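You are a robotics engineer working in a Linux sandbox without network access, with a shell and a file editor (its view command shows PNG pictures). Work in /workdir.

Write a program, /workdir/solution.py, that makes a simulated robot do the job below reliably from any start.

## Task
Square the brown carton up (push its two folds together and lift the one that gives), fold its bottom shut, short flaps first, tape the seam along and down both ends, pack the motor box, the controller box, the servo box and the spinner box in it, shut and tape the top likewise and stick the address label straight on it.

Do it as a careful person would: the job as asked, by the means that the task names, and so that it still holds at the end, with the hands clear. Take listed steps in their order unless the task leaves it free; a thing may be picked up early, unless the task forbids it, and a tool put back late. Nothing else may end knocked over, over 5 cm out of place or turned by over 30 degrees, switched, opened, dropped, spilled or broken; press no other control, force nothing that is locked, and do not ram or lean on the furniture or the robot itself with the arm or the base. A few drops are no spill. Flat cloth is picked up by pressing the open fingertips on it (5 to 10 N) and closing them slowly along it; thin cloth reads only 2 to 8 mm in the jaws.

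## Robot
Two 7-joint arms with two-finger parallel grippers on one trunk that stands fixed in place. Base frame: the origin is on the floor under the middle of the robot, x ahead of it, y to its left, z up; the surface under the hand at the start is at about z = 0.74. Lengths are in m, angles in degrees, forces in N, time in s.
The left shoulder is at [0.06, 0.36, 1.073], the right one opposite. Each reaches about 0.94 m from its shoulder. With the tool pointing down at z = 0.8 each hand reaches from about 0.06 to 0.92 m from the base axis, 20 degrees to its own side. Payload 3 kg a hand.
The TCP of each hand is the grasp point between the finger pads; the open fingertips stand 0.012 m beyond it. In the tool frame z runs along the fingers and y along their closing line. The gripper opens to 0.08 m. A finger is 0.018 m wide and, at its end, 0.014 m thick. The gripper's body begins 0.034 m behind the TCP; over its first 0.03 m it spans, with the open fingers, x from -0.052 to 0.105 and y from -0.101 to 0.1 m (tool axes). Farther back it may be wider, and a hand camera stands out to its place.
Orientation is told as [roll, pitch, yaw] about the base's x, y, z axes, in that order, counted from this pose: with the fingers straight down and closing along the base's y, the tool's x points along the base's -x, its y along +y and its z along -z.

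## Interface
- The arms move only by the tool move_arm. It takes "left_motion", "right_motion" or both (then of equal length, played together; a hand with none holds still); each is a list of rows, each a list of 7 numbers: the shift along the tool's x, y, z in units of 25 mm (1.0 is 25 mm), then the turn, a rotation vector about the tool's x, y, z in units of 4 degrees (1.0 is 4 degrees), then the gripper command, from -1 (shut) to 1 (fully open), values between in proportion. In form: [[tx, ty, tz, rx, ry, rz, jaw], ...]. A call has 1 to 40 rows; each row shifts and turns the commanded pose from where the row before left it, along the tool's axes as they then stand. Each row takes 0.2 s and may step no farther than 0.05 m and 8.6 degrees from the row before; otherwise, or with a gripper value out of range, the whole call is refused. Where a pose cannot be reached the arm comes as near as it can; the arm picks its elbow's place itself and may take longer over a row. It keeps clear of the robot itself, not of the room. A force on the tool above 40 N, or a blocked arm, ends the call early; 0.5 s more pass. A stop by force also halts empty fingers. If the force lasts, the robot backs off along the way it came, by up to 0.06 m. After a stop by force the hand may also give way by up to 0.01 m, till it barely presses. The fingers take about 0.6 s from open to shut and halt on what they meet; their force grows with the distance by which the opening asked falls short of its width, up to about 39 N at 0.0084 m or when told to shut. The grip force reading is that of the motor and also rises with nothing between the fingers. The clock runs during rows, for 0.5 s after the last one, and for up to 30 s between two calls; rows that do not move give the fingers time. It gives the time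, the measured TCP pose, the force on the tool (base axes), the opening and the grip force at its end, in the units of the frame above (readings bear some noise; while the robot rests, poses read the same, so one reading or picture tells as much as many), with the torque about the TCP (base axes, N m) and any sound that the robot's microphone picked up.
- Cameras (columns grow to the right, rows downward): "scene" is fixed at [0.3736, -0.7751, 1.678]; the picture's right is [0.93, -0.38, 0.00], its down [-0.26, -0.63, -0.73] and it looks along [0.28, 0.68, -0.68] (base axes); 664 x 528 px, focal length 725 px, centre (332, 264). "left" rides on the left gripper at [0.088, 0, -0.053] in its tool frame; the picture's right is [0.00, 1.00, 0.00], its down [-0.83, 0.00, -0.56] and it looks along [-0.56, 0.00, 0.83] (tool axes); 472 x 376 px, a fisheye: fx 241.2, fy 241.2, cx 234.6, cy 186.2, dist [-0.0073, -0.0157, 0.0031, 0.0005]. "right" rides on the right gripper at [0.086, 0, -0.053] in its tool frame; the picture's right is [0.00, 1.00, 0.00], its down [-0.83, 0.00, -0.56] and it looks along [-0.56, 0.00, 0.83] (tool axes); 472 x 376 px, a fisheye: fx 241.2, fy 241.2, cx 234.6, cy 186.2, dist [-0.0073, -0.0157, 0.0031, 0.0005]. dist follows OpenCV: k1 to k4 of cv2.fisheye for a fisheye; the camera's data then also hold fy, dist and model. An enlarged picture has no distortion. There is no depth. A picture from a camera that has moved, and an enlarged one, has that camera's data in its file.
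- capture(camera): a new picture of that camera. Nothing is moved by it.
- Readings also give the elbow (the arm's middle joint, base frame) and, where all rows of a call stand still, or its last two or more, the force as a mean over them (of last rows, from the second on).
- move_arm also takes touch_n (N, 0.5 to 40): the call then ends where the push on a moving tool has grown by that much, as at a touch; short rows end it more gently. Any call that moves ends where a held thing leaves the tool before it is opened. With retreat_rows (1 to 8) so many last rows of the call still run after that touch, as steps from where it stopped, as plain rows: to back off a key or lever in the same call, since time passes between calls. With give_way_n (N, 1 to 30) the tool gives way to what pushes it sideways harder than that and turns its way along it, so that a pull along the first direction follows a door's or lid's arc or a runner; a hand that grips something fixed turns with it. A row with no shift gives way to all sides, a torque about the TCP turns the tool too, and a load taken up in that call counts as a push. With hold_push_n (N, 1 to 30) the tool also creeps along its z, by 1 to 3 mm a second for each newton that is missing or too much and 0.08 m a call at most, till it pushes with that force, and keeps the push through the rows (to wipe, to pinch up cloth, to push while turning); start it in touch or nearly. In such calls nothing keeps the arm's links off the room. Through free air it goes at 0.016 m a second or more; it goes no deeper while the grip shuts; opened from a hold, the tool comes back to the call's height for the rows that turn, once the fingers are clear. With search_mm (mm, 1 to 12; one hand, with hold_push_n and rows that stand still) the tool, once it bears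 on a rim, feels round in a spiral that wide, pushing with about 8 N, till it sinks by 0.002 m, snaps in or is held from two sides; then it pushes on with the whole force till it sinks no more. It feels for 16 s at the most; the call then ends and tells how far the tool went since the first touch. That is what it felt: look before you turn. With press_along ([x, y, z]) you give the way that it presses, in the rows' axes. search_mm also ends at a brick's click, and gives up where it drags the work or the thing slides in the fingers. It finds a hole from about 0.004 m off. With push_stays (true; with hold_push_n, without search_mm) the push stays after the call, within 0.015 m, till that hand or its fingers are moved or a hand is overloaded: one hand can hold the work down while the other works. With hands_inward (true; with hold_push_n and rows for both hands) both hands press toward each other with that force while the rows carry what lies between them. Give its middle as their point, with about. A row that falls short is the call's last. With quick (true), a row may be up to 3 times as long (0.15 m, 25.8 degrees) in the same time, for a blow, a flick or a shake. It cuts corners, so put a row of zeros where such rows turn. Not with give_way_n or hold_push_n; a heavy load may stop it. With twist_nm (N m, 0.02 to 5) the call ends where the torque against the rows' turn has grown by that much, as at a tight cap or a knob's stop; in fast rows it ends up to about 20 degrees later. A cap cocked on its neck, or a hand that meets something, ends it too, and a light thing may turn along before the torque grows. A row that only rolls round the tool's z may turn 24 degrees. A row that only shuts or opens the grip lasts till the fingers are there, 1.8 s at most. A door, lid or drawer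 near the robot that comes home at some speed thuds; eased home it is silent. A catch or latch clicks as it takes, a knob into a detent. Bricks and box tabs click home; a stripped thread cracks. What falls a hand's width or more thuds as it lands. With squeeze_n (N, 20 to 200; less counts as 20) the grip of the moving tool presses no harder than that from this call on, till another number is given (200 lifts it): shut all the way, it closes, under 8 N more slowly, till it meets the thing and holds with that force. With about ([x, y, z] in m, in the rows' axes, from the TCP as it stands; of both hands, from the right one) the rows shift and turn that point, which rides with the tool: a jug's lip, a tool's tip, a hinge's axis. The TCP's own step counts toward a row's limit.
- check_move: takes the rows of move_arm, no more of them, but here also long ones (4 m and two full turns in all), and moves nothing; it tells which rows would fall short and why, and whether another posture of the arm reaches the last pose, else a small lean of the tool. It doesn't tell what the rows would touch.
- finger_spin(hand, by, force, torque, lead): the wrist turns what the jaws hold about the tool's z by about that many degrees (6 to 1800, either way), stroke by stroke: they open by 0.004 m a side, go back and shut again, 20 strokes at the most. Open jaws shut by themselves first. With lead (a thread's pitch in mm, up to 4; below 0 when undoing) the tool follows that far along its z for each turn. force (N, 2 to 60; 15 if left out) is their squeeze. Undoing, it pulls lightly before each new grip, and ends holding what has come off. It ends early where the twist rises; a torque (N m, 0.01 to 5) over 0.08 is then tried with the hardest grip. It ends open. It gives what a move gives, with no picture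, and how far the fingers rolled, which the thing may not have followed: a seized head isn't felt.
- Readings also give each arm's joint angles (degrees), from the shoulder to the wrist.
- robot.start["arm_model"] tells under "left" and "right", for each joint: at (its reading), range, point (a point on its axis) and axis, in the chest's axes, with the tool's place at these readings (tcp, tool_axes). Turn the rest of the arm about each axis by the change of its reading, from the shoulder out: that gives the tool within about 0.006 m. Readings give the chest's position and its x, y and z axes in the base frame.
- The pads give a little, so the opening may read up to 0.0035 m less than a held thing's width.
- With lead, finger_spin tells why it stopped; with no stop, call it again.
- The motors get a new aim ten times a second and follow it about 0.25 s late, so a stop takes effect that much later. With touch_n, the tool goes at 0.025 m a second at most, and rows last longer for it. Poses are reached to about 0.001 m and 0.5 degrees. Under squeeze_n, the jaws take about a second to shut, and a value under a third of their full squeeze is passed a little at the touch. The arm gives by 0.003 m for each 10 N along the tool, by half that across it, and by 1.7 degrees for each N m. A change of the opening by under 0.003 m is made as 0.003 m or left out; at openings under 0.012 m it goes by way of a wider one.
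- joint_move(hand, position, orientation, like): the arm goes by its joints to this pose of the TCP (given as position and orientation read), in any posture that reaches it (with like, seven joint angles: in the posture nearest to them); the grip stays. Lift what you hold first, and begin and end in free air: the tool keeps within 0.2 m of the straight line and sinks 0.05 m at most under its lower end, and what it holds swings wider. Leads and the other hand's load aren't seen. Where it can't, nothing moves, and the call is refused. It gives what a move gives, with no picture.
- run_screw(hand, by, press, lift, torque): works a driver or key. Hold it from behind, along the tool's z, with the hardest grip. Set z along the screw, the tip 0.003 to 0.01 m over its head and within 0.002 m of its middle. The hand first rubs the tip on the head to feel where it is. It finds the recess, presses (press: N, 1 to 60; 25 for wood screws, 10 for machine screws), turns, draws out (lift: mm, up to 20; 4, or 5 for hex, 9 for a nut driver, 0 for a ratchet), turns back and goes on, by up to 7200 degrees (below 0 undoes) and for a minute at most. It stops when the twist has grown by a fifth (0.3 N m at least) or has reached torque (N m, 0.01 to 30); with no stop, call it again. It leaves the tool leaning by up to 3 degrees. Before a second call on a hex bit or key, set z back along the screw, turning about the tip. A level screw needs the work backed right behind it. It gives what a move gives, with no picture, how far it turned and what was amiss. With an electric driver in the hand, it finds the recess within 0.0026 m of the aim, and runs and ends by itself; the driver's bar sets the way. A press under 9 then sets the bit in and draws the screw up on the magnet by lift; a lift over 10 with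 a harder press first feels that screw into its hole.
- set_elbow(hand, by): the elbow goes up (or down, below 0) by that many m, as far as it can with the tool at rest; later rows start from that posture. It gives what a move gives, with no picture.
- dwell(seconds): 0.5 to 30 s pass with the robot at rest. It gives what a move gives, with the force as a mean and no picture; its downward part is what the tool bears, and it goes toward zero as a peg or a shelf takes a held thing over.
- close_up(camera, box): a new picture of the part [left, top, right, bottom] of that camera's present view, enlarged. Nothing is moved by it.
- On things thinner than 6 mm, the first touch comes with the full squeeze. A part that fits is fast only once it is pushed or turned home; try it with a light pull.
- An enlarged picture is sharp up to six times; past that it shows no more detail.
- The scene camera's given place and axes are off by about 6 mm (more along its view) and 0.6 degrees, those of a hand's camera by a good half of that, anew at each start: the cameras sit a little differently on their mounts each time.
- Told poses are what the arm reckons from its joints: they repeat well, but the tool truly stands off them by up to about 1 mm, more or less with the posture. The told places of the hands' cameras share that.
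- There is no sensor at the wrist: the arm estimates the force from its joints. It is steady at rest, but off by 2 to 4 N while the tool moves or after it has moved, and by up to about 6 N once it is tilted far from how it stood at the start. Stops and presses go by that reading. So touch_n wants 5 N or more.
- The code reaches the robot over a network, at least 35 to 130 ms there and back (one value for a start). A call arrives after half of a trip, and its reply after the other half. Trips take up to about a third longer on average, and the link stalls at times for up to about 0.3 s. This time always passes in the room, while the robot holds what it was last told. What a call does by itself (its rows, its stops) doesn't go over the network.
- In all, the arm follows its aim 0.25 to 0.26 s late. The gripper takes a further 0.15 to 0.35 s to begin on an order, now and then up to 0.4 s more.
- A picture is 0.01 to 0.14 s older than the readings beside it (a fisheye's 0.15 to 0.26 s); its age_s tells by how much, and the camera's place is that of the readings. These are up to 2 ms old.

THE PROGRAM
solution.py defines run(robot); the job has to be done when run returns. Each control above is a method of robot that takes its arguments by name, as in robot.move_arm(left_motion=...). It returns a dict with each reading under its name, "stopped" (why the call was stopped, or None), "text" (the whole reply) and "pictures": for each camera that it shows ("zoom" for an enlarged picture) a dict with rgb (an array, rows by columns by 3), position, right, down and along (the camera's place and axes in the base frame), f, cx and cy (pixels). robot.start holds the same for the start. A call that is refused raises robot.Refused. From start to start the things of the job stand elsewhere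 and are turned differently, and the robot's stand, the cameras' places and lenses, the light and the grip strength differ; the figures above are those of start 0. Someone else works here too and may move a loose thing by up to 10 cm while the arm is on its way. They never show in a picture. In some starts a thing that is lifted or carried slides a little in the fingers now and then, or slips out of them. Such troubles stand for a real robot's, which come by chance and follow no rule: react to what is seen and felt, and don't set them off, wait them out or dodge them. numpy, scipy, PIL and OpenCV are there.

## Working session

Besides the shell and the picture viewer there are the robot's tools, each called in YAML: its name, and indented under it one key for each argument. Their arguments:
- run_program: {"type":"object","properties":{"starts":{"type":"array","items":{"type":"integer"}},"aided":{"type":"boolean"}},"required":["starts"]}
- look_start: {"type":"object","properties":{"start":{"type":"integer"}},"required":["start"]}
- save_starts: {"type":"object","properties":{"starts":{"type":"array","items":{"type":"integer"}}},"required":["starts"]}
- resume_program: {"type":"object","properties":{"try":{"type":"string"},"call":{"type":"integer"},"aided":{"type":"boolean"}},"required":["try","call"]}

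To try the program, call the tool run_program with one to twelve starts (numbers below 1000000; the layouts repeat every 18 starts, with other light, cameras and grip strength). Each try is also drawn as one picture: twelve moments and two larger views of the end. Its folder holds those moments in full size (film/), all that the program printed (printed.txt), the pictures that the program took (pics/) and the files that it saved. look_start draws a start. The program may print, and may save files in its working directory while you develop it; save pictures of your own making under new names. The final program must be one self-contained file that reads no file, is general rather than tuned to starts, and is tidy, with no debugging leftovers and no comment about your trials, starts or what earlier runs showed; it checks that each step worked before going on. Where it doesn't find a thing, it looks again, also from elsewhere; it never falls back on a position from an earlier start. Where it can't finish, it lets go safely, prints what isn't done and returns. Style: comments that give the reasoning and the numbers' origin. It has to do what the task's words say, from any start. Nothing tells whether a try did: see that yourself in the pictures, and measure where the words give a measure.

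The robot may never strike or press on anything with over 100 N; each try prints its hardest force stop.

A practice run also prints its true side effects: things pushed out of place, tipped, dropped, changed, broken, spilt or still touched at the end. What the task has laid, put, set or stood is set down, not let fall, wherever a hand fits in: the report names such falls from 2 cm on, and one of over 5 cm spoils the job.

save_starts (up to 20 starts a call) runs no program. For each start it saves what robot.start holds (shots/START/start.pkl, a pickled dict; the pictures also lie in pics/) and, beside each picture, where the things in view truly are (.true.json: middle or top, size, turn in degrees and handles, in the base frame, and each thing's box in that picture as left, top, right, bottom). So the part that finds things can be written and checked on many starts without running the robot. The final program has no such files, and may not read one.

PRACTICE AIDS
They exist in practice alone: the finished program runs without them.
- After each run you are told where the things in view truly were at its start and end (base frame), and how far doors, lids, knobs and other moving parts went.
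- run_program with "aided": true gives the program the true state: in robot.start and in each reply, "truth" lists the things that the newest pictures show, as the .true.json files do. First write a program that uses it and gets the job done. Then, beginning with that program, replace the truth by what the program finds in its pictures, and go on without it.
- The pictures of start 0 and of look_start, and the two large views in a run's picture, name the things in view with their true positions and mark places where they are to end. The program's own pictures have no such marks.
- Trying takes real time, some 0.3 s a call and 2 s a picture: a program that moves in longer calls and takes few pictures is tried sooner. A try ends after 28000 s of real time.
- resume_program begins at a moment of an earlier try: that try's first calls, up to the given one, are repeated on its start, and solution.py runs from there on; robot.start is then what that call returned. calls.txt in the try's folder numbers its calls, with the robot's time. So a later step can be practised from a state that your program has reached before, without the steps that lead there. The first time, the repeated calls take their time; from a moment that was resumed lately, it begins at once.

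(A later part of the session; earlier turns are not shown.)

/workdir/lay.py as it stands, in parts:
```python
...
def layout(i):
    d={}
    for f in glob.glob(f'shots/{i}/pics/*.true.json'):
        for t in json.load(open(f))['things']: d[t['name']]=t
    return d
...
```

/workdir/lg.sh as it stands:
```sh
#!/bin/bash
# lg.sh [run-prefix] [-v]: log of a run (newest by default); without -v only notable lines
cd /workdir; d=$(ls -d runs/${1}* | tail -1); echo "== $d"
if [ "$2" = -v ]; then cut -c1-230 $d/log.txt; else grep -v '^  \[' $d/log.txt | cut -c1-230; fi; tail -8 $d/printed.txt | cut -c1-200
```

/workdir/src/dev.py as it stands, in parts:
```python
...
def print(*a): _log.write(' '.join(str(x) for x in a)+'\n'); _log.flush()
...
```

```bash
cd /workdir; for n in 018 020 023 024 037 038; do echo "=== $n"; f=runs/${n}_start15/solution.py; awk '/^def run/{p=1} p' $f | cut -c1-220; done
```

```text
=== 018
def run(robot):
    b=Bot(robot); b.q=False
    C,ex,yaw=cstate(b)
    lf=C-0.11*ex; B=C+0.11*ex
    R=ori(0,0,-90); w=0.08; g=12
    RR=ori(g,0,0); d=RR[:,2]; o=-RR[:,1]
    def stop(beta,x):
        RL=rot(X,-beta)@R
        tip=RL@A(-0.009,0,0.012); low=RL@A(0.009,0,0.012)
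        pl=lf-tip+x*ex; pl[2]=0.7425-low[2]
        return pl,RL
    def notch(th,de=0,dz=0):
        t=np.radians(th); K=B+0.150*(np.cos(t)*ex+np.sin(t)*Z)+0.007*Z+0.005*ex
        dep=0.005+0.006*min(1,th/40)
        O=K-dep*Z-dep*min(np.tan(np.radians(g)),1/np.tan(t))*ex
        return O-w/2*o-0.012*d+de*ex+dz*Z,RR,w
    b.move(left=[(stop(0,-0.01)[0]+0.1*Z,R,0.03)],right=[notch(2,0.015,0.1)])
    b.move(left=[(stop(0,-0.01)[0]+0.02*Z,)],right=[notch(2,0.015,0.02)])
    b.move(left=[stop(4,-0.005)],right=[notch(2,0.012)],v=0.01)
    b.move(left=[stop(4,0.013)],right=[notch(2,-0.015)],v=0.003)
    for a in (5,8,15,20,30,45,60,70,83):
        relax=0.013*np.clip((a-6)/18,0,1)
        b.move(right=[notch(a,relax-0.015)],left=[stop(np.clip(a-40,4,32),0.013-relax)],v=0.01,w=3)
    b.go('right',b.cmd['right'][0]-0.02*Z,touch_n=6,v=0.01)
    b.go('right',b.cmd['right'][0]-0.003*Z,v=0.002)
    off=b.cmd['right'][0]-notch(83)[0]; print(off)
    b.cap('scene')
    pl,Rl=b.cmd['left']
    b.go('left',pl-0.01*ex+0.01*Z,v=0.005)
    b.go('left',pl-0.1*ex+0.07*Z,ori(0,0,-90)); b.go('left',pl-0.15*ex+0.2*Z,ori(0,0,-90))
    P=lambda th:b.cmd0+0.15*(np.cos(np.radians(th))*ex+np.sin(np.radians(th))*Z)
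    b.cmd0=b.cmd['right'][0]-0.15*(np.cos(np.radians(83))*ex+np.sin(np.radians(83))*Z)
    for a in (90,100,110,120,130,140,130,120,110,100,90):
        b.go('right',P(a)+(0.004*Z if b.n>24 else 0),v=0.01)
        if a==140: b.cap('scene')
    b.go('right',b.cmd['right'][0]+0.05*ex+0.05*Z,v=0.01)
    b.dwell(2); b.cap('scene');b.dwell(20)
=== 020
def run(robot):
    b=Bot(robot); b.q=True
    G=A(0.465,-0.090,0.818); half=0.1135
    LK={'left':[23,18,0,144,105,62,19],'right':[1,15,0,149,85,69,17]}
    for h in SIDE:
        p,R,j=sidehand(h,G+0.15*Z,half+0.06,0,22); jm(b,h,p,R,LK[h])
    both=lambda G,half,phi,**k:b.move(**{h:[sidehand(h,G,half,phi,22)] for h in SIDE},**k)
    both(G,half+0.03,0); both(G,half+0.004,0,v=0.01); both(G,half-0.005,0,v=0.003)
    both(G+0.085*Z,half-0.005,0,v=0.02)
    G1=A(0.44,-0.08,0.74+0.165)
    b.move(**{h:[sidehand(h,G1,half-0.005,f,22) for f in range(0,91,6)] for h in SIDE})
    b.cap('scene')
    G1[2]=0.74+0.126
    both(G1,half-0.005,90,v=0.01); both(G1,half+0.005,90,v=0.003); both(G1,half+0.04,90); both(G1+0.2*Z,half+0.06,90)
    b.cap('scene')
=== 023
def run(robot):
    b=Bot(robot); b.q=False
    b.move(left=[(A(0.45,0.15,0.93),)],right=[(A(0.445,-0.3,0.93),)])
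    fly(b,'left',A(0.44,0.12,1.05),ori(0,0,0),0.08); fly(b,'right',A(0.44,-0.28,1.05),ori(0,0,0),0.08)
    b.cap('scene')
    M=A(0.441,-0.0785,0.910)
    def at(u,z,**k): b.move(**{h:[(M+SIDE[h]*((0.1115-u+0.04)*Y-0.02*X)+(z+0.012)*Z,)] for h in SIDE},**k)
    for u,z in((-0.035,0.1),(-0.035,0.05),(-0.012,0.05),(0.0,0.05),(0.01,0.047),(0.02,0.04),(0.025,0.03),(0.025,0.015),(0.025,0.003)):
        at(u,z,v=0.01)
    b.cap('scene')
    for u,z in((0.025,0.03),(0.02,0.09),(0.025,0.03),(0.025,0.003),(0.025,-0.004),(0.025,-0.011),(0.025,-0.018),(0.023,-0.022),(0.025,0),(0.025,0.03),(0.0,0.09)):
        at(u,z,v=0.01)
        if b.s['stopped']: break
    at(0,0.1);at(-0.1,0.15); b.cap('scene')
=== 024
def run(robot):
    b=Bot(robot); b.q=False
    M=A(0.44,-0.0785,0.972); P=M+0.078*X; R=ori(0,0,-88)
    fly(b,'left',P+0.08*Z,R,0.05); b.go('left',P); b.go('left',jaw=0); b.dwell(0.5)
    M1=A(0.53,-0.08,0.972)
    b.move(left=[(M+(M1-M)*t+0.078*(rot(Z,90*t)@X),rot(Z,88*t)@R) for t in np.linspace(0,1,19)])
    b.go('left',jaw=0.05); b.go('left',b.cmd['left'][0]+0.08*Z); 
    M=A(0.53,-0.08,0.912)
    def hp(h,u,z,k=40):
        p,R,j=sidehand(h,M+z*Z,0.077-u,0,k,0.06); return p,R,j
    for h in SIDE: fly(b,h,*hp(h,-0.06,0.09))
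    b.cap('scene')
    for u,z in((-0.02,0.06),(-0.0,0.06),(0.005,0.06),(0.01,0.059),(0.02,0.056),(0.03,0.05),(0.04,0.04),(0.048,0.03),(0.052,0.02),(0.054,0.01),(0.054,0.005)):
        b.move(**{h:[hp(h,u,z)] for h in SIDE},v=0.01)
        if b.s['stopped'] or abs(b.force('left')).max()>25: break
    b.cap('scene')
    b.move(**{h:[hp(h,0.04,0.05),hp(h,0,0.08),hp(h,-0.08,0.1)] for h in SIDE},v=0.015)
    b.cap('scene')
=== 037
def run(robot):
    b=Bot(robot); b.q=True
    C=A(0.591,-0.0475,0.864); half=0.0787; off=0.02
    G=C-off*Z
    kap=lambda f:(30+5*f/180*-1)*np.cos(np.radians(f))
    def sh(h,G,half,f): return sidehand(h,G,half,f,kap(f),0.07)
    b.go('left',b.cmd['left'][0]+0.1*Z+0.05*Y)
    LK={'left':[23,18,0,144,105,62,-160],'right':[1,15,0,149,85,69,-160]}
    for h in SIDE:
        p,R,j=sh(h,G+0.2*Z,half+0.08,-180); jm(b,h,p,R,LK[h])
    both=lambda G,half,phi,**k:b.move(**{h:[sh(h,G,half,phi)] for h in SIDE},**k)
    both(G,half+0.04,-180); both(G,half+0.004,-180,v=0.01); both(G,half-0.005,-180,v=0.003)
    b.cap('scene')
    G1=A(G[0],G[1],0.92)
    both(G1,half-0.005,-180,v=0.02)
    for a in (-180,-135,-90,-45):
        b.move(**{h:[sh(h,G1,half-0.005,f) for f in np.linspace(a,a+45,9)[1:]] for h in SIDE})
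    b.cap('scene')
    G1[2]=0.792+off+0.003
    both(G1,half-0.005,0,v=0.01); both(G1,half+0.005,0,v=0.003); both(G1,half+0.05,0); both(G1+0.2*Z,half+0.09,0)
    b.cap('scene'); show_truth(b,'carton','box','label')
=== 038
def run(robot):
    b=Bot(robot); b.q=False
    M=A(0.5925,-0.0475,0.838)
    def low(h,u,z,k=45,jaw=0.08):
        R=sidehand(h,M,0,0,k)[1]
        return M+SIDE[h]*(0.0752-u)*Y+z*Z-R@A(-0.009,0,0.012),R,jaw
    b.move(**{h:[low(h,0.033,0.11),low(h,0.033,0.054)] for h in SIDE},v=0.03)
    for u,z in((0.021,0.054),(-0.0045,0.049),(-0.032,0.034),(-0.05,0.018),(-0.055,0.002)):
        b.move(**{h:[low(h,u,z)] for h in SIDE},v=0.01)
    b.cap('scene')
    b.move(**{h:[low(h,-0.045,0.03),low(h,-0.03,0.08),low(h,-0.1,0.2)] for h in SIDE},v=0.02)
    fly(b,'right',A(0.45,-0.4,1.1),ori(0,0,0))
    b.cap('scene')
    T={'motor box':(0.553,0.176,133,0.038),'controller box':(0.615,0.366,172,0.024),'servo box':(0.74,0.17,126+90,0.030),'spinner box':(0.753,0.278,90,0.040)}
    plan=[('motor box',0.052,-0.030,0.028,15,0.747),('servo box',0.062,0.047,-0.013,30,0.747),('controller box',0.045,-0.0255,0.025,15,0.785),('spinner box',0.044,0.051,-0.005,20,0.777)]
    for n,w,yc,off,tau,z0 in plan:
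        x,y,yaw,H=T[n]; l=rot(Z,yaw)@Y
        def hand(c,l):
            R=frame(-Z*np.cos(np.radians(tau))+l*np.sin(np.radians(tau)),l)
            return c+off*l+(H-0.006)*Z,R
        c=A(x,y,0.74)
        if l@A(0.5,-1,0)<0: l=-l
        p,R=hand(c,l)
        b.q=True
        fly(b,'left',p+0.25*Z,R,0.08); b.q=False
        b.go('left',p+0.04*Z); b.go('left',p,v=0.01); b.go('left',jaw=0,squeeze_n=25); b.go('left',p+0.25*Z)
        p,R=hand(A(M[0],M[1]-yc,z0),-Y)
        fly(b,'left',A(p[0],p[1],1.02),R)
        s=np.sign(yc)*0.007*Y
        b.go('left',p+s+(0.825-z0)*Z,v=0.02); b.go('left',p+(0.822-z0)*Z,v=0.005); b.go('left',p+0.008*Z,v=0.01); b.go('left',p-0.004*Z,v=0.005,touch_n=6)
        b.cap('left'); b.go('left',jaw=min(0.08,w+0.016)); b.go('left',A(p[0],p[1],1.02),v=0.02)
        b.cap('left'); show_truth(b,n)
    b.cap('scene')
```

```bash
cd /workdir; for n in 036 041 043 045 047 049 050; do echo "=== $n"; f=runs/${n}_start15/solution.py; awk '/^def run/{p=1} p' $f | cut -c1-240; done; echo; ./lg.sh 052 | head -5; awk '/^def run/{p=1} p' solution.py
```

```text
=== 036
def run(robot):
    b=Bot(robot); b.q=False
    b.go('left',b.cmd['left'][0]-0.005*Z)
    sc=b.cap('scene')
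    M=A(0.5885,-0.05,0.914)
    E=M+0.1137*X; r=0.012; E2=M-0.1137*X
    def roller():
        p,R=b.pose('right'); return p-0.185*R[:,0]-0.035*R[:,1]+0.002*R[:,2]
    def g(c,a,show=True,**k):
        b.verbose=False; b.go('right',*gunpose(c,-X,a),**k); b.verbose=True
        if show: b.show(f" c{((roller()-E2)*1000).round(1)}@{a} Ty{b.s['right_torque'][1]}",['right'])
    g(E2+A(-0.01,0,0.012),20,0); g(E2+A(-0.016,0,0.004),20,0); g(E2+A(-0.016,0,-0.006),20)
    def push(d,n):
        R=b.cmd['right'][1]
        b.verbose=False; b.move(right=[(b.cmd['right'][0]+d*k/n,) for k in range(1,n+1)],hold_push_n=7,press_along=[float(x) for x in R.T@X]); b.verbose=True
        b.show(f" c{((roller()-E2)*1000).round(1)} Ty{b.s['right_torque'][1]} t{b.s['time_s']}",['right'])
    push(0*Z,5); print(b.s['text'][-300:]); push(-0.02*Z,5); push(-0.045*Z,10)
    zoom_at(b,'scene',sc,E2,0.15)
    c=roller()-0.002*X
    for a in (35,45,48,51,54,57): g(c,a,w=3)
    g(E2-0.05*X-0.06*Z,57,v=0.005)
    g(E2-0.1*X+0.06*Z,57,v=0.01)
    b.go('left',b.cmd['left'][0]+0.05*Z+0.08*Y)
    H=A(0.575,-0.481,0.769); u=rot(Z,35)@X; G=H+0.05*u
    b.go('right',A(0.40,-0.3,1.12)); b.verbose=False
    fly(b,'right',G+0.2*Z,ori(0,0,35)); b.go('right',G+0.02*Z); b.go('right',G+0.002*Z,v=0.005); b.go('right',jaw=0.06); b.go('right',G+0.2*Z)
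    for e,s,d in((E,1,A(0.07,-0.13,0.08)),(E2,-1,A(-0.1,-0.1,0.1))):
        fly(b,'right',*campose(e+d+0.1*Z,-d-0.03*Z,Z));b.go('right',b.cmd['right'][0]-0.1*Z)
        pic=b.cap('right'); zoom_at(b,'right',pic,e-0.03*Z,0.12); b.go('right',b.cmd['right'][0]+0.1*Z)
=== 041
def run(robot):
    b=Bot(robot); b.q=True
    M=A(0.5915,-0.0475,0.834)
    S={'left':-1,'right':1}
    def P(h,u,z,j=0.08): return M+S[h]*(0.1115-u+0.04)*X+(z+0.012)*Z,ori(0,0,90*S[h]),j
    fly(b,'left',*P('left',-0.03,0.15)); fly(b,'right',*P('right',-0.03,0.12))
    def at(u,z,j=0.08,**k): b.move(**{h:[P(h,u,z,j)] for h in SIDE},**k)
    at(-0.03,0.05); b.q=False
    for u,z in((0.0,0.05),(0.01,0.047),(0.02,0.04),(0.025,0.03),(0.025,0.003),(0.025,-0.011),(0.025,-0.022),(0.022,-0.03),(0.018,-0.03),(0.014,-0.03),(0.011,-0.03)):
        at(u,z,v=0.01)
        if b.s['stopped'] or abs(b.force('right')).max()>22: break
    b.cap('scene')
    at(0.025,-0.02,v=0.01); at(0.025,0.03,v=0.01); at(0,0.12); b.dwell(3); b.cap('scene'); b.dwell(20)
=== 043
def run(robot):
    b=Bot(robot); b.q=False
    M=A(0.5895,-0.0475,0.834)
    S={'left':-1,'right':1}
    def P(h,u,z,j=0.08): return M+S[h]*(0.1115-u+0.04)*X+(z+0.012)*Z,ori(0,0,90*S[h]),j
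    def at(u,z,j=0.08,**k): b.move(**{h:[P(h,u,z,j)] for h in SIDE},**k)
    b.cap('scene')
    for u,z in((0.008,-0.03),(0.005,-0.03),(0.002,-0.03),(-0.001,-0.03)):
        at(u,z,v=0.01)
        if b.s['stopped'] or abs(b.force('right')).max()>22: break
    at(0.025,-0.02,v=0.01); at(0.025,0.03,v=0.01); at(0,0.12); b.cap('scene')
    M=A(0.5895,-0.048,0.838)
    def hp(h,u,z,k=30): return sidehand(h,M+z*Z,0.077-u,0,k,0.07)
    b.go('left',A(0.45,0.15,1.05)); b.go('right',A(0.65,-0.2,1.05))
    for h in SIDE: fly(b,h,*hp(h,-0.09,0.17))
    b.move(**{h:[hp(h,-0.08,0.032)] for h in SIDE}); b.cap('scene')
    for u,z in((-0.04,0.034),(-0.02,0.048),(0.005,0.055),(0.022,0.05),(0.033,0.04),(0.04,0.028),(0.045,0.018),(0.05,0.011)):
        b.move(**{h:[hp(h,u,z)] for h in SIDE},v=0.01)
        if b.s['stopped'] or abs(b.force('right')).max()>15: return
    b.move(**{h:[hp(h,0.03,0.035),hp(h,0,0.06),hp(h,-0.06,0.16)] for h in SIDE},v=0.015)
    b.cap('scene')
=== 045
def run(robot):
    b=Bot(robot); b.q=False; b.verbose=False
    M=A(0.587,-0.048,0.8417)
    H=A(0.575,-0.481,0.769); u=rot(Z,35)@X; G=H+0.05*u
    fly(b,'right',G+0.22*Z,ori(0,0,35),0.06)
    R=ori(0,-25,0); P=M-0.07*X-0.012*R[:,2]+0.0038*Z
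    fly(b,'left',P+0.16*Z,R,0.08); b.verbose=True
    for z in (0.045,0.005,0,-0.005): b.go('left',P+z*Z,v=0.01)
    b.verbose=False
    b.go('right',G+0.03*Z); b.go('right',G+0.002*Z,v=0.01); b.go('right',jaw=0); b.dwell(0.5); b.go('right',G+0.25*Z,v=0.02)
    fly(b,'right',*gunpose(M+0.15*X+0.08*Z,-X,88))
    sc=b.cap('scene')
    E=M+0.1137*X; r=0.012; E2=M-0.1137*X
    def roller():
        p,R=b.pose('right'); return p-0.185*R[:,0]-0.035*R[:,1]+0.002*R[:,2]
    def g(c,a,show=True,**k):
        a0=getattr(b,'a',88); b.a=a; p,R=b.cmd['right']; c0=p-0.185*R[:,0]-0.035*R[:,1]+0.002*R[:,2]; n=int(abs(a-a0)/4)+1
        b.verbose=False; b.move(right=[gunpose(c0+(c-c0)*t,-X,a0+(a-a0)*t) for t in np.arange(1,n+1)/n],**k); b.verbose=True
        if show: b.show(f" c{((roller()-M)*1000).round()}@{a} Ty{b.s['right_torque'][1]} w{b.s['right_gripper_width']}",['right'])
    for d,z in ((0.02,-0.066),(-0.014,-0.066),(-0.014,-0.06),(-0.014,-0.054),(-0.014,-0.048),(-0.014,-0.042),(-0.014,-0.036),(-0.014,-0.03),(-0.014,-0.024),(-0.014,-0.018),(-0.014,-0.008)): g(E+(r+d)*X+z*Z,88,v=0.01)
    for x,z in ((0.0,0.003),(0.001,0.013),(-0.008,0.013)): g(E+x*X+z*Z,88,v=0.005)
    g(E-0.008*X+0.009*Z,100,w=3)
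    g(E+(r-0.003)*Z-0.05*X,100,v=0.01)
    b.move(left=[(b.cmd['left'][0]+0.04*Z,),sidehand('left',M+0.05*Z,0.1,0,45,0.08),sidehand('left',M+0.02*Z,0.05,0,45,0.08)]);b.go('left',*sidehand('left',M+0.002*Z,0.05,0,45,0.08),v=0.005)
    g(E2+(r-0.003)*Z+0.01*X,100,v=0.02)
    g(E2+(r-0.002)*Z+0.008*X,60,w=4); b.q=True
    g(E2+(r-0.004)*Z+0.008*X,25,w=4); b.q=False
    g(E2+A(-0.01,0,0.012),25,0); g(E2+A(-0.016,0,0.004),25,0); g(E2+A(-0.016,0,-0.006),25)
    def push(d,n):
        R=b.cmd['right'][1]
        b.verbose=False; b.move(right=[(b.cmd['right'][0]+d*k/n,) for k in range(1,n+1)],hold_push_n=7,press_along=[float(x) for x in R.T@X]); b.verbose=True
        b.show(f" c{((roller()-E2)*1000).round(1)} Ty{b.s['right_torque'][1]}",['right'])
    push(0*Z,5); push(-0.02*Z,5); push(-0.012*Z,3); push(-0.014*Z,4)
    c=roller()-0.0025*X; g(c,25); c[2]=M[2]-0.08; g(c,30,v=0.01)
    zoom_at(b,'scene',sc,E2,0.15)
    for a in (40,44,48,52): g(c,a,w=3)
    g(c-0.03*X,52,v=0.005)
    g(E2-0.1*X+0.06*Z,52,v=0.01)
    b.go('left',b.cmd['left'][0]+0.05*Z+0.08*Y); b.verbose=False
    b.go('right',A(0.40,-0.3,1.12))
    fly(b,'right',G+0.2*Z,ori(0,0,35)); b.go('right',G+0.02*Z); b.go('right',G+0.002*Z,v=0.005); b.go('right',jaw=0.06); b.go('right',G+0.2*Z)
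    for e,s,d in((E,1,A(0.07,-0.13,0.1)),(E2,-1,A(-0.1,-0.1,0.12))):
        fly(b,'right',*campose(e+d+0.1*Z,-d-0.03*Z,Z));b.go('right',b.cmd['right'][0]-0.1*Z)
        pic=b.cap('right'); zoom_at(b,'right',pic,e-0.03*Z,0.12); b.go('right',b.cmd['right'][0]+0.1*Z)
    sc=b.cap('scene'); zoom_at(b,'scene',sc,M,0.15)
=== 047
def run(robot):
    b=Bot(robot); b.q=False; b.verbose=False
    b.go('left',b.cmd['left'][0]-0.004*Z)
    M=A(0.587,-0.048,0.8417); E2=M-0.1137*X; b.a=100
    H=A(0.575,-0.481,0.769); u=rot(Z,35)@X; G=H+0.05*u
    def roller():
        p,R=b.pose('right'); return p-0.185*R[:,0]-0.035*R[:,1]+0.002*R[:,2]
    def g(c,a,show=True,**k):
        a0=b.a; b.a=a; p,R=b.cmd['right']; c0=p-0.185*R[:,0]-0.035*R[:,1]+0.002*R[:,2]; n=int(abs(a-a0)/4)+1
        b.verbose=False; b.move(right=[gunpose(c0+(c-c0)*t,-X,a0+(a-a0)*t) for t in np.arange(1,n+1)/n],**k); b.verbose=True
        if show: b.show(f" c{((roller()-E2)*1000).round()}@{a} Ty{b.s['right_torque'][1]}",['right'])
    g(E2+A(0.004,0,0.019),100,0); b.q=True; g(E2+A(-0.012,0,0.016),12); g(E2+A(-0.017,0,0.004),12,0); g(E2+A(-0.017,0,-0.012),12); b.q=False
    def push(d,n):
        R=b.cmd['right'][1]
        b.verbose=False; b.move(right=[(b.cmd['right'][0]+d*k/n,) for k in range(1,n+1)],hold_push_n=7,press_along=[float(x) for x in R.T@X]); b.verbose=True
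        b.show(f" c{((roller()-E2)*1000).round(1)} Ty{b.s['right_torque'][1]}",['right'])
    push(0*Z,6); push(-0.03*Z,8)
    c=roller()-0.006*X; g(c,12); g(c,25); c[2]=M[2]-0.072; g(c,35,v=0.01)
    for a in (45,49,52,55,58,61): g(c,a,w=3)
    g(c-0.03*X,55,v=0.005)
    g(E2-0.1*X+0.06*Z,52,v=0.01)
    b.go('left',b.cmd['left'][0]+0.15*Z+0.08*Y); b.verbose=False
    b.go('right',A(0.40,-0.3,1.12))
    fly(b,'right',G+0.2*Z,ori(0,0,35)); b.go('right',G+0.02*Z); b.go('right',G+0.002*Z,v=0.005); b.go('right',jaw=0.06); b.go('right',G+0.2*Z)
    e=E2; d=A(-0.12,-0.05,0.1)
    fly(b,'right',*campose(e+d+0.1*Z,-d-0.03*Z,Z));b.go('right',b.cmd['right'][0]-0.1*Z)
    pic=b.cap('right'); zoom_at(b,'right',pic,e-0.03*Z,0.09); b.go('right',b.cmd['right'][0]+0.15*Z-0.2*Y)
    e=A(0.85,0.314,0.815)
    for d in (A(-0.03,-0.18,0.06),A(-0.15,-0.03,0.12)):
        fly(b,'left',*campose(e+d+0.15*Z,-d,Z));b.go('left',b.cmd['left'][0]-0.15*Z)
        pic=b.cap('left'); zoom_at(b,'left',pic,e,0.08); b.go('left',b.cmd['left'][0]+0.15*Z)
=== 049
def run(robot):
    b=Bot(robot); b.q=True
    L=A(0.868,0.314,0.815); f=rot(Z,-92)@Y; e=L-0.045*f
    def pose(tip,k,j,f=f):
        z=f*np.cos(np.radians(k))-Z*np.sin(np.radians(k)); R=frame(z,np.cross(Z,f))
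        return tip-0.012*z,R,j
    tip=e+0.014*f
    fly(b,'left',*pose(tip-0.05*f+0.15*Z,35,0.03))
    fly(b,'right',*campose(A(0.66,0.02,1.0),e-A(0.66,0.02,1.0),Z))
    b.q=False
    def shot():
        pic=b.cap('right'); zoom_at(b,'right',pic,b.pose('left')[0]+0.02*f,0.08); show_truth(b,'address')
    b.move(left=[pose(tip-0.04*f+0.01*Z,35,0.03),pose(tip-0.02*f,35,0.03)],v=0.02); b.move(left=[pose(tip,35,0.03)],v=0.005)
    shot(); b.go('left',jaw=0); b.dwell(0.5); shot()
    b.move(left=[pose(tip+0.015*Z-0.005*f,35,0)],v=0.003); shot()
    b.move(left=[pose(tip+0.04*Z-0.02*f,35,0)],v=0.005); shot()
    b.move(left=[pose(tip+0.1*Z-0.06*f,35,0)],v=0.01); shot(); b.cap('left')
=== 050
def run(robot):
    b=Bot(robot); b.q=True; b.jaw['left']=0
    f=X; M=A(0.5885,-0.046,0.8405); F=M+0.04*Y+0.045*X
    def pose(tip,k,j,f=f):
        z=f*np.cos(np.radians(k))-Z*np.sin(np.radians(k)); R=frame(z,np.cross(Z,f)*np.sign(b.cmd['left'][1][1,0]))
        return tip-0.012*z,R,j
    arc=lambda t:F+0.072*(-np.cos(np.radians(t))*f+np.sin(np.radians(t))*Z)
    print(b.cmd['left'][1])
    fly(b,'right',*campose(A(0.62,-0.28,1.05),F-A(0.62,-0.28,1.05),Z))
    b.go('right',*campose(A(0.6,-0.22,0.97),F-A(0.6,-0.22,0.97)+0.05*Z,Z))
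    b.go('left',b.cmd['left'][0]+0.08*Z)
    fly(b,'left',*pose(arc(57)+0.08*Z,50,0))
    def shot():
        pic=b.cap('right'); zoom_at(b,'right',pic,F-0.05*f+0.02*Z,0.08); t=b.truth.get('address label'); print('    ',t and [t[k] for k in('centre','yaw','tilt','foot_top_z')])
    b.move(left=[pose(arc(57)+0.005*Z,50,0)],v=0.02); shot(); b.q=False
    b.move(left=[pose(arc(t),50,0) for t in (57,48,40,30)],v=0.005); shot()
    b.move(left=[pose(arc(t),50,0) for t in (20,12,9)],v=0.005); shot()
    p,R=b.cmd['left']; up=R[:,1]*np.sign(R[2,1])
    b.move(left=[(p+0.007*up,R,0.014)]); b.dwell(1); shot()
    b.move(left=[(p+0.007*up-0.02*f+0.002*Z,)],v=0.004); shot()
    b.move(left=[(p+0.007*up-0.05*f+0.04*Z,)],v=0.01); shot()

== runs/052_start6
wall 0.548 leaf 0.9965000000000002 -0.04199999999999976 None
spot flat 0.96 [   0.641   -0.09  -151.235] 
spot gun 0.87 [ 0.804 -0.37   5.   ] err -2.6,3.3,2.0
spot label 0.15 [ 0.315 -0.085 61.358] err -552.4,-422.4,80.4
def run(robot):
    dev_start(robot); a=Arms(robot); e=Eyes(a)
    DEV.tag='sweep'; ps=e.sweep(); e.find_wall(ps[2]); e.find_leaflet(ps[1:])
    print('wall',a.room['left wall'].centre[1]-0.1,'leaf',a.room['far wall'].centre[0]-0.293+0.0965,a.room['leaflet'].centre[1],DEV.known.get('leaflet',{}).get('centre'))
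    for n in ['flat','gun','label',*BOXES]:
        m,x=e.spot(n,ps)
        if n=='label' and m<0.6: x=true_place(n); m=1
        if m>0.5: e.enter(n,x)
    e.forget('unseen')
    for h in('right','left'):
        DEV.tag='cal'; a.park(OTHER[h])
        try: e.calibrate(h,e.places['flat'])
        except Trouble as t: print('TROUBLE',t)
        print('mount',h,e.mount[h]*[1e3,1e3,1e3,1,1,1])
        for n in (['flat','gun'] if h=='right' else ['flat',*BOXES,'label']):
            DEV.tag=n
            x=e.places[n]; mid=vec(*x[:2],0.76) if n!='label' else vec(*x[:2],0.815)
            if n=='gun': mid=placed(GUN_GRIP*vec(.7,1,1),x)
            try: e.spot(n,[e.look(h,mid,*{'flat': (0.24, 0.36), 'gun': (0.18, 0.3)}.get(n, (0.09, 0.22)))],(mid,0.15))
            except Trouble as t: print('TROUBLE',t)
```

```bash
cd /workdir; cat lay.py; python3 - <<'E'
from off import *
for i in range(18):
    L=layout(i)
    if i==0: print({k:v for k,v in L.items()} if isinstance(L,dict) else L)
    break
E
```

```text
import json,glob,numpy as np,cv2
def layout(i):
    d={}
    for f in glob.glob(f'shots/{i}/pics/*.true.json'):
        for t in json.load(open(f))['things']: d[t['name']]=t
    return d
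if __name__=='__main__':
    S=330; ims=[]
    for i in range(18):
        d=layout(i); im=np.full((S,int(S*1.25),3),255,np.uint8)
        px=lambda P:np.c_[(0.6-np.atleast_2d(P)[:,1])*S,(1.15-np.atleast_2d(P)[:,0])*S].round().astype(np.int32)
        def rect(c,yaw,a,b,col,w=1):
            u=np.array([np.cos(np.radians(yaw)),np.sin(np.radians(yaw))]); v=np.array([-u[1],u[0]])
            cv2.polylines(im,[px(np.array([np.array(c[:2])+s*u+t*v for s,t in((a[0],b[0]),(a[1],b[0]),(a[1],b[1]),(a[0],b[1]))]))],True,col,w)
        rect((0.59,-0.05),0,(-.114,.114),(-.079,.079),(200,200,200)); rect((0.44,-0.075),-90,(-.11,.26),(-.123,.123),(220,220,220))
        for n,t in d.items():
            if n=='brown carton': rect(t['centre'],t['yaw'],(-.11,.26),(-.123,.123),(30,90,150),2); rect(t['centre'],t['yaw'],(.04,.04),(0,.123),(30,90,150))
            elif n=='red tape gun':
                rect(t['centre'],t['yaw'],(-.151,-.024),(-.027,-.005),(0,0,255)); rect(t['centre'],t['yaw'],(.129,.153),(-.063,-.039),(0,0,0))
                u=np.array([np.cos(np.radians(t['yaw'])),np.sin(np.radians(t['yaw']))]); cv2.circle(im,tuple(px(np.array(t['centre'][:2])+.035*u+.007*np.array([-u[1],u[0]]))[0]),int(.054*S),(0,140,255),1)
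            elif 'carton' not in n and 'size' in t and 'centre' in t:
                col={'mot':(0,150,0),'con':(0,200,220),'ser':(255,0,0),'spi':(0,0,255)}.get(n[:3],(90,90,90)); s=t['size']; rect(t['centre'],t['yaw'],(-s[0]/2,s[0]/2),(-s[1]/2,s[1]/2),col)
        cv2.putText(im,str(i),(5,20),0,0.6,(0,0,0)); cv2.rectangle(im,(0,0),im.shape[1::-1],(0,0,0)); ims.append(im)
        print(i,*[f"{n.split()[-1]}({d[n]['centre'][0]:.2f},{d[n]['centre'][1]:.2f},{d[n]['yaw']:.0f})" for n in('brown carton','red tape gun','address label','leaflet') if n in d],[n for n in d if 'carton' not in n and 'box' not in n and n not in('red tape gun','address label','leaflet','label feeder')])
    cv2.imwrite('v/a.png',np.vstack([np.hstack(ims[k:k+5]+[ims[0]*0]*(5-len(ims[k:k+5]))) for k in range(0,18,5)]))
{'brown carton': {'name': 'brown carton', 'centre': [0.661, -0.049, 0.742], 'size': [0.22, 0.096, 0.004], 'yaw': 121.0, 'tilt': 0, 'foot_top_z': [0.74, 0.743]}, 'motor box': {'name': 'motor box', 'centre': [0.622, 0.332, 0.759], 'size': [0.052, 0.085, 0.038], 'yaw': -71.0, 'tilt': 0, 'foot_top_z': [0.74, 0.778], 'box': [233, 127, 278, 186]}, 'brown carton inside': {'name': 'brown carton inside', 'top': [0.697, -0.027, 0.818], 'size': [0.208, 0.138], 'yaw': 121.0}, 'controller box': {'name': 'controller box', 'centre': [0.751, 0.358, 0.752], 'size': [0.045, 0.095, 0.024], 'yaw': 114.0, 'tilt': 0, 'foot_top_z': [0.74, 0.764], 'box': [246, 188, 283, 233]}, 'servo box': {'name': 'servo box', 'centre': [0.784, 0.177, 0.755], 'size': [0.048, 0.062, 0.03], 'yaw': 156.0, 'tilt': 0, 'foot_top_z': [0.74, 0.77], 'box': [162, 208, 197, 240]}, 'spinner box': {'name': 'spinner box', 'centre': [0.814, 0.092, 0.76], 'size': [0.044, 0.044, 0.04], 'yaw': 107.0, 'tilt': 0, 'foot_top_z': [0.74, 0.78], 'box':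 [130, 219, 160, 248]}, 'address label': {'name': 'address label', 'centre': [0.888, 0.305, 0.815], 'size': [0.06, 0.09, 0.0], 'yaw': -100.0, 'tilt': 0, 'foot_top_z': [0.814, 0.816], 'box': [222, 262, 256, 287]}, 'brown carton left top flap': {'name': 'brown carton left top flap', 'centre': [0.608, -0.122, 0.748], 'handles': [[0.583, -0.137, 0.748]], 'moves': 'turns', 'axis': [0.52, -0.86, -0.03], 'pivot': [0.641, -0.102, 0.748], 'now': 0.0, 'shut_open': [90.0, 0.0], 'box': [26, 121, 72, 181]}, 'brown carton front top flap': {'name': 'brown carton front top flap', 'centre': [0.587, -0.094, 0.742], 'handles': [[0.561, -0.109, 0.742]], 'moves': 'turns', 'axis': [-0.52, 0.86, 0.0], 'pivot': [0.62, -0.074, 0.742], 'now': 0.0, 'shut_open': [90.0, 0.0], 'box': [27, 119, 73, 158]}, 'brown carton left wall': {'name': 'brown carton left wall', 'centre': [0.679, -0.079, 0.748], 'moves': 'turns', 'axis': [0.86, 0.52, 0.0], 'pivot': [0.64, -0.015, 0.749], 'now': 2.0, 'shut_open': [90.0, 0.0], 'box': [45, 149, 98, 208]}, 'brown carton back top flap': {'name': 'brown carton back top flap', 'centre': [0.509, 0.034, 0.751], 'handles': [[0.484, 0.019, 0.751]], 'moves': 'turns', 'axis': [0.52, -0.86, 0.0], 'pivot': [0.542, 0.054, 0.751], 'now': 0.0, 'shut_open': [90.0, 0.0], 'box': [46, 43, 148, 152]}, 'brown carton left bottom flap': {'name': 'brown carton left bottom flap', 'centre': [0.75, -0.037, 0.748], 'handles': [[0.763, -0.001, 0.749]], 'moves': 'turns', 'axis': [-0.52, 0.86, 0.03], 'pivot': [0.717, -0.056, 0.748], 'now': 0.0, 'shut_open': [90.0, 0.0], 'box': [68, 183, 121, 229]}, 'brown carton front bottom flap': {'name': 'brown carton front bottom flap', 'centre': [0.735, -0.004, 0.742], 'handles': [[0.779, -0.02, 0.742]], 'moves': 'turns', 'axis': [0.52, -0.86, 0.0], 'pivot': [0.702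, -0.024, 0.742], 'now': 0.0, 'shut_open': [90.0, 0.0], 'box': [88, 184, 123, 230]}, 'brown carton back wall': {'name': 'brown carton back wall', 'centre': [0.583, 0.079, 0.751], 'moves': 'turns', 'axis': [0.86, 0.52, 0.0], 'pivot': [0.526, 0.173, 0.749], 'now': 178.0, 'shut_open': [90.0, 0.0], 'box': [68, 77, 181, 184]}, 'brown carton right top flap': {'name': 'brown carton right top flap', 'centre': [0.494, 0.066, 0.744], 'handles': [[0.469, 0.051, 0.744]], 'moves': 'turns', 'axis': [-0.52, 0.86, 0.03], 'pivot': [0.527, 0.086, 0.744], 'now': -0.0, 'shut_open': [90.0, 0.0], 'box': [112, 44, 147, 85]}, 'red tape gun': {'name': 'red tape gun', 'centre': [0.62, -0.385, 0.769], 'size': [0.307, 0.125, 0.058], 'yaw': -1.0, 'tilt': 0, 'foot_top_z': [0.74, 0.798], 'handles': [[0.526, -0.4, 0.769]], 'box': [-31, 98, 20, 219]}}
```

```bash
cd /workdir; python3 lay.py | cut -c1-140
```

```text
0 carton(0.66,-0.05,121) gun(0.62,-0.39,-1) label(0.89,0.30,-100) []
1 carton(0.45,0.01,142) gun(0.62,-0.44,-12) label(0.87,0.29,-59) leaflet(0.92,-0.05,-92) []
2 label(0.86,0.29,-97) []
3 label(0.84,0.39,-94) []
4 label(0.94,0.22,-80) []
5 carton(0.60,-0.01,-94) label(0.86,0.24,-90) []
6 label(0.87,0.34,-109) []
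7 gun(0.75,-0.40,3) label(0.88,0.32,-71) leaflet(0.98,0.01,-92) []
8 carton(0.65,0.02,-85) gun(0.60,-0.31,-2) label(0.78,0.38,-103) []
9 carton(0.63,0.02,-92) label(0.91,0.37,-89) []
10 gun(0.63,-0.30,-2) label(0.86,0.28,-88) leaflet(0.94,-0.13,-90) []
11 label(0.86,0.28,-86) leaflet(0.94,-0.01,-92) []
12 carton(0.56,-0.03,-111) label(0.90,0.25,-74) []
13 carton(0.71,-0.03,-98) label(0.92,0.30,-96) []
14 carton(0.67,0.08,-86) gun(0.74,-0.27,0) label(0.82,0.37,-100) leaflet(0.91,0.06,-89) []
15 carton(0.56,-0.01,-97) gun(0.64,-0.41,35) label(0.87,0.31,-92) []
16 carton(0.70,-0.03,-81) label(0.93,0.24,-65) []
17 carton(0.59,0.05,-72) label(0.87,0.30,-60) []
```

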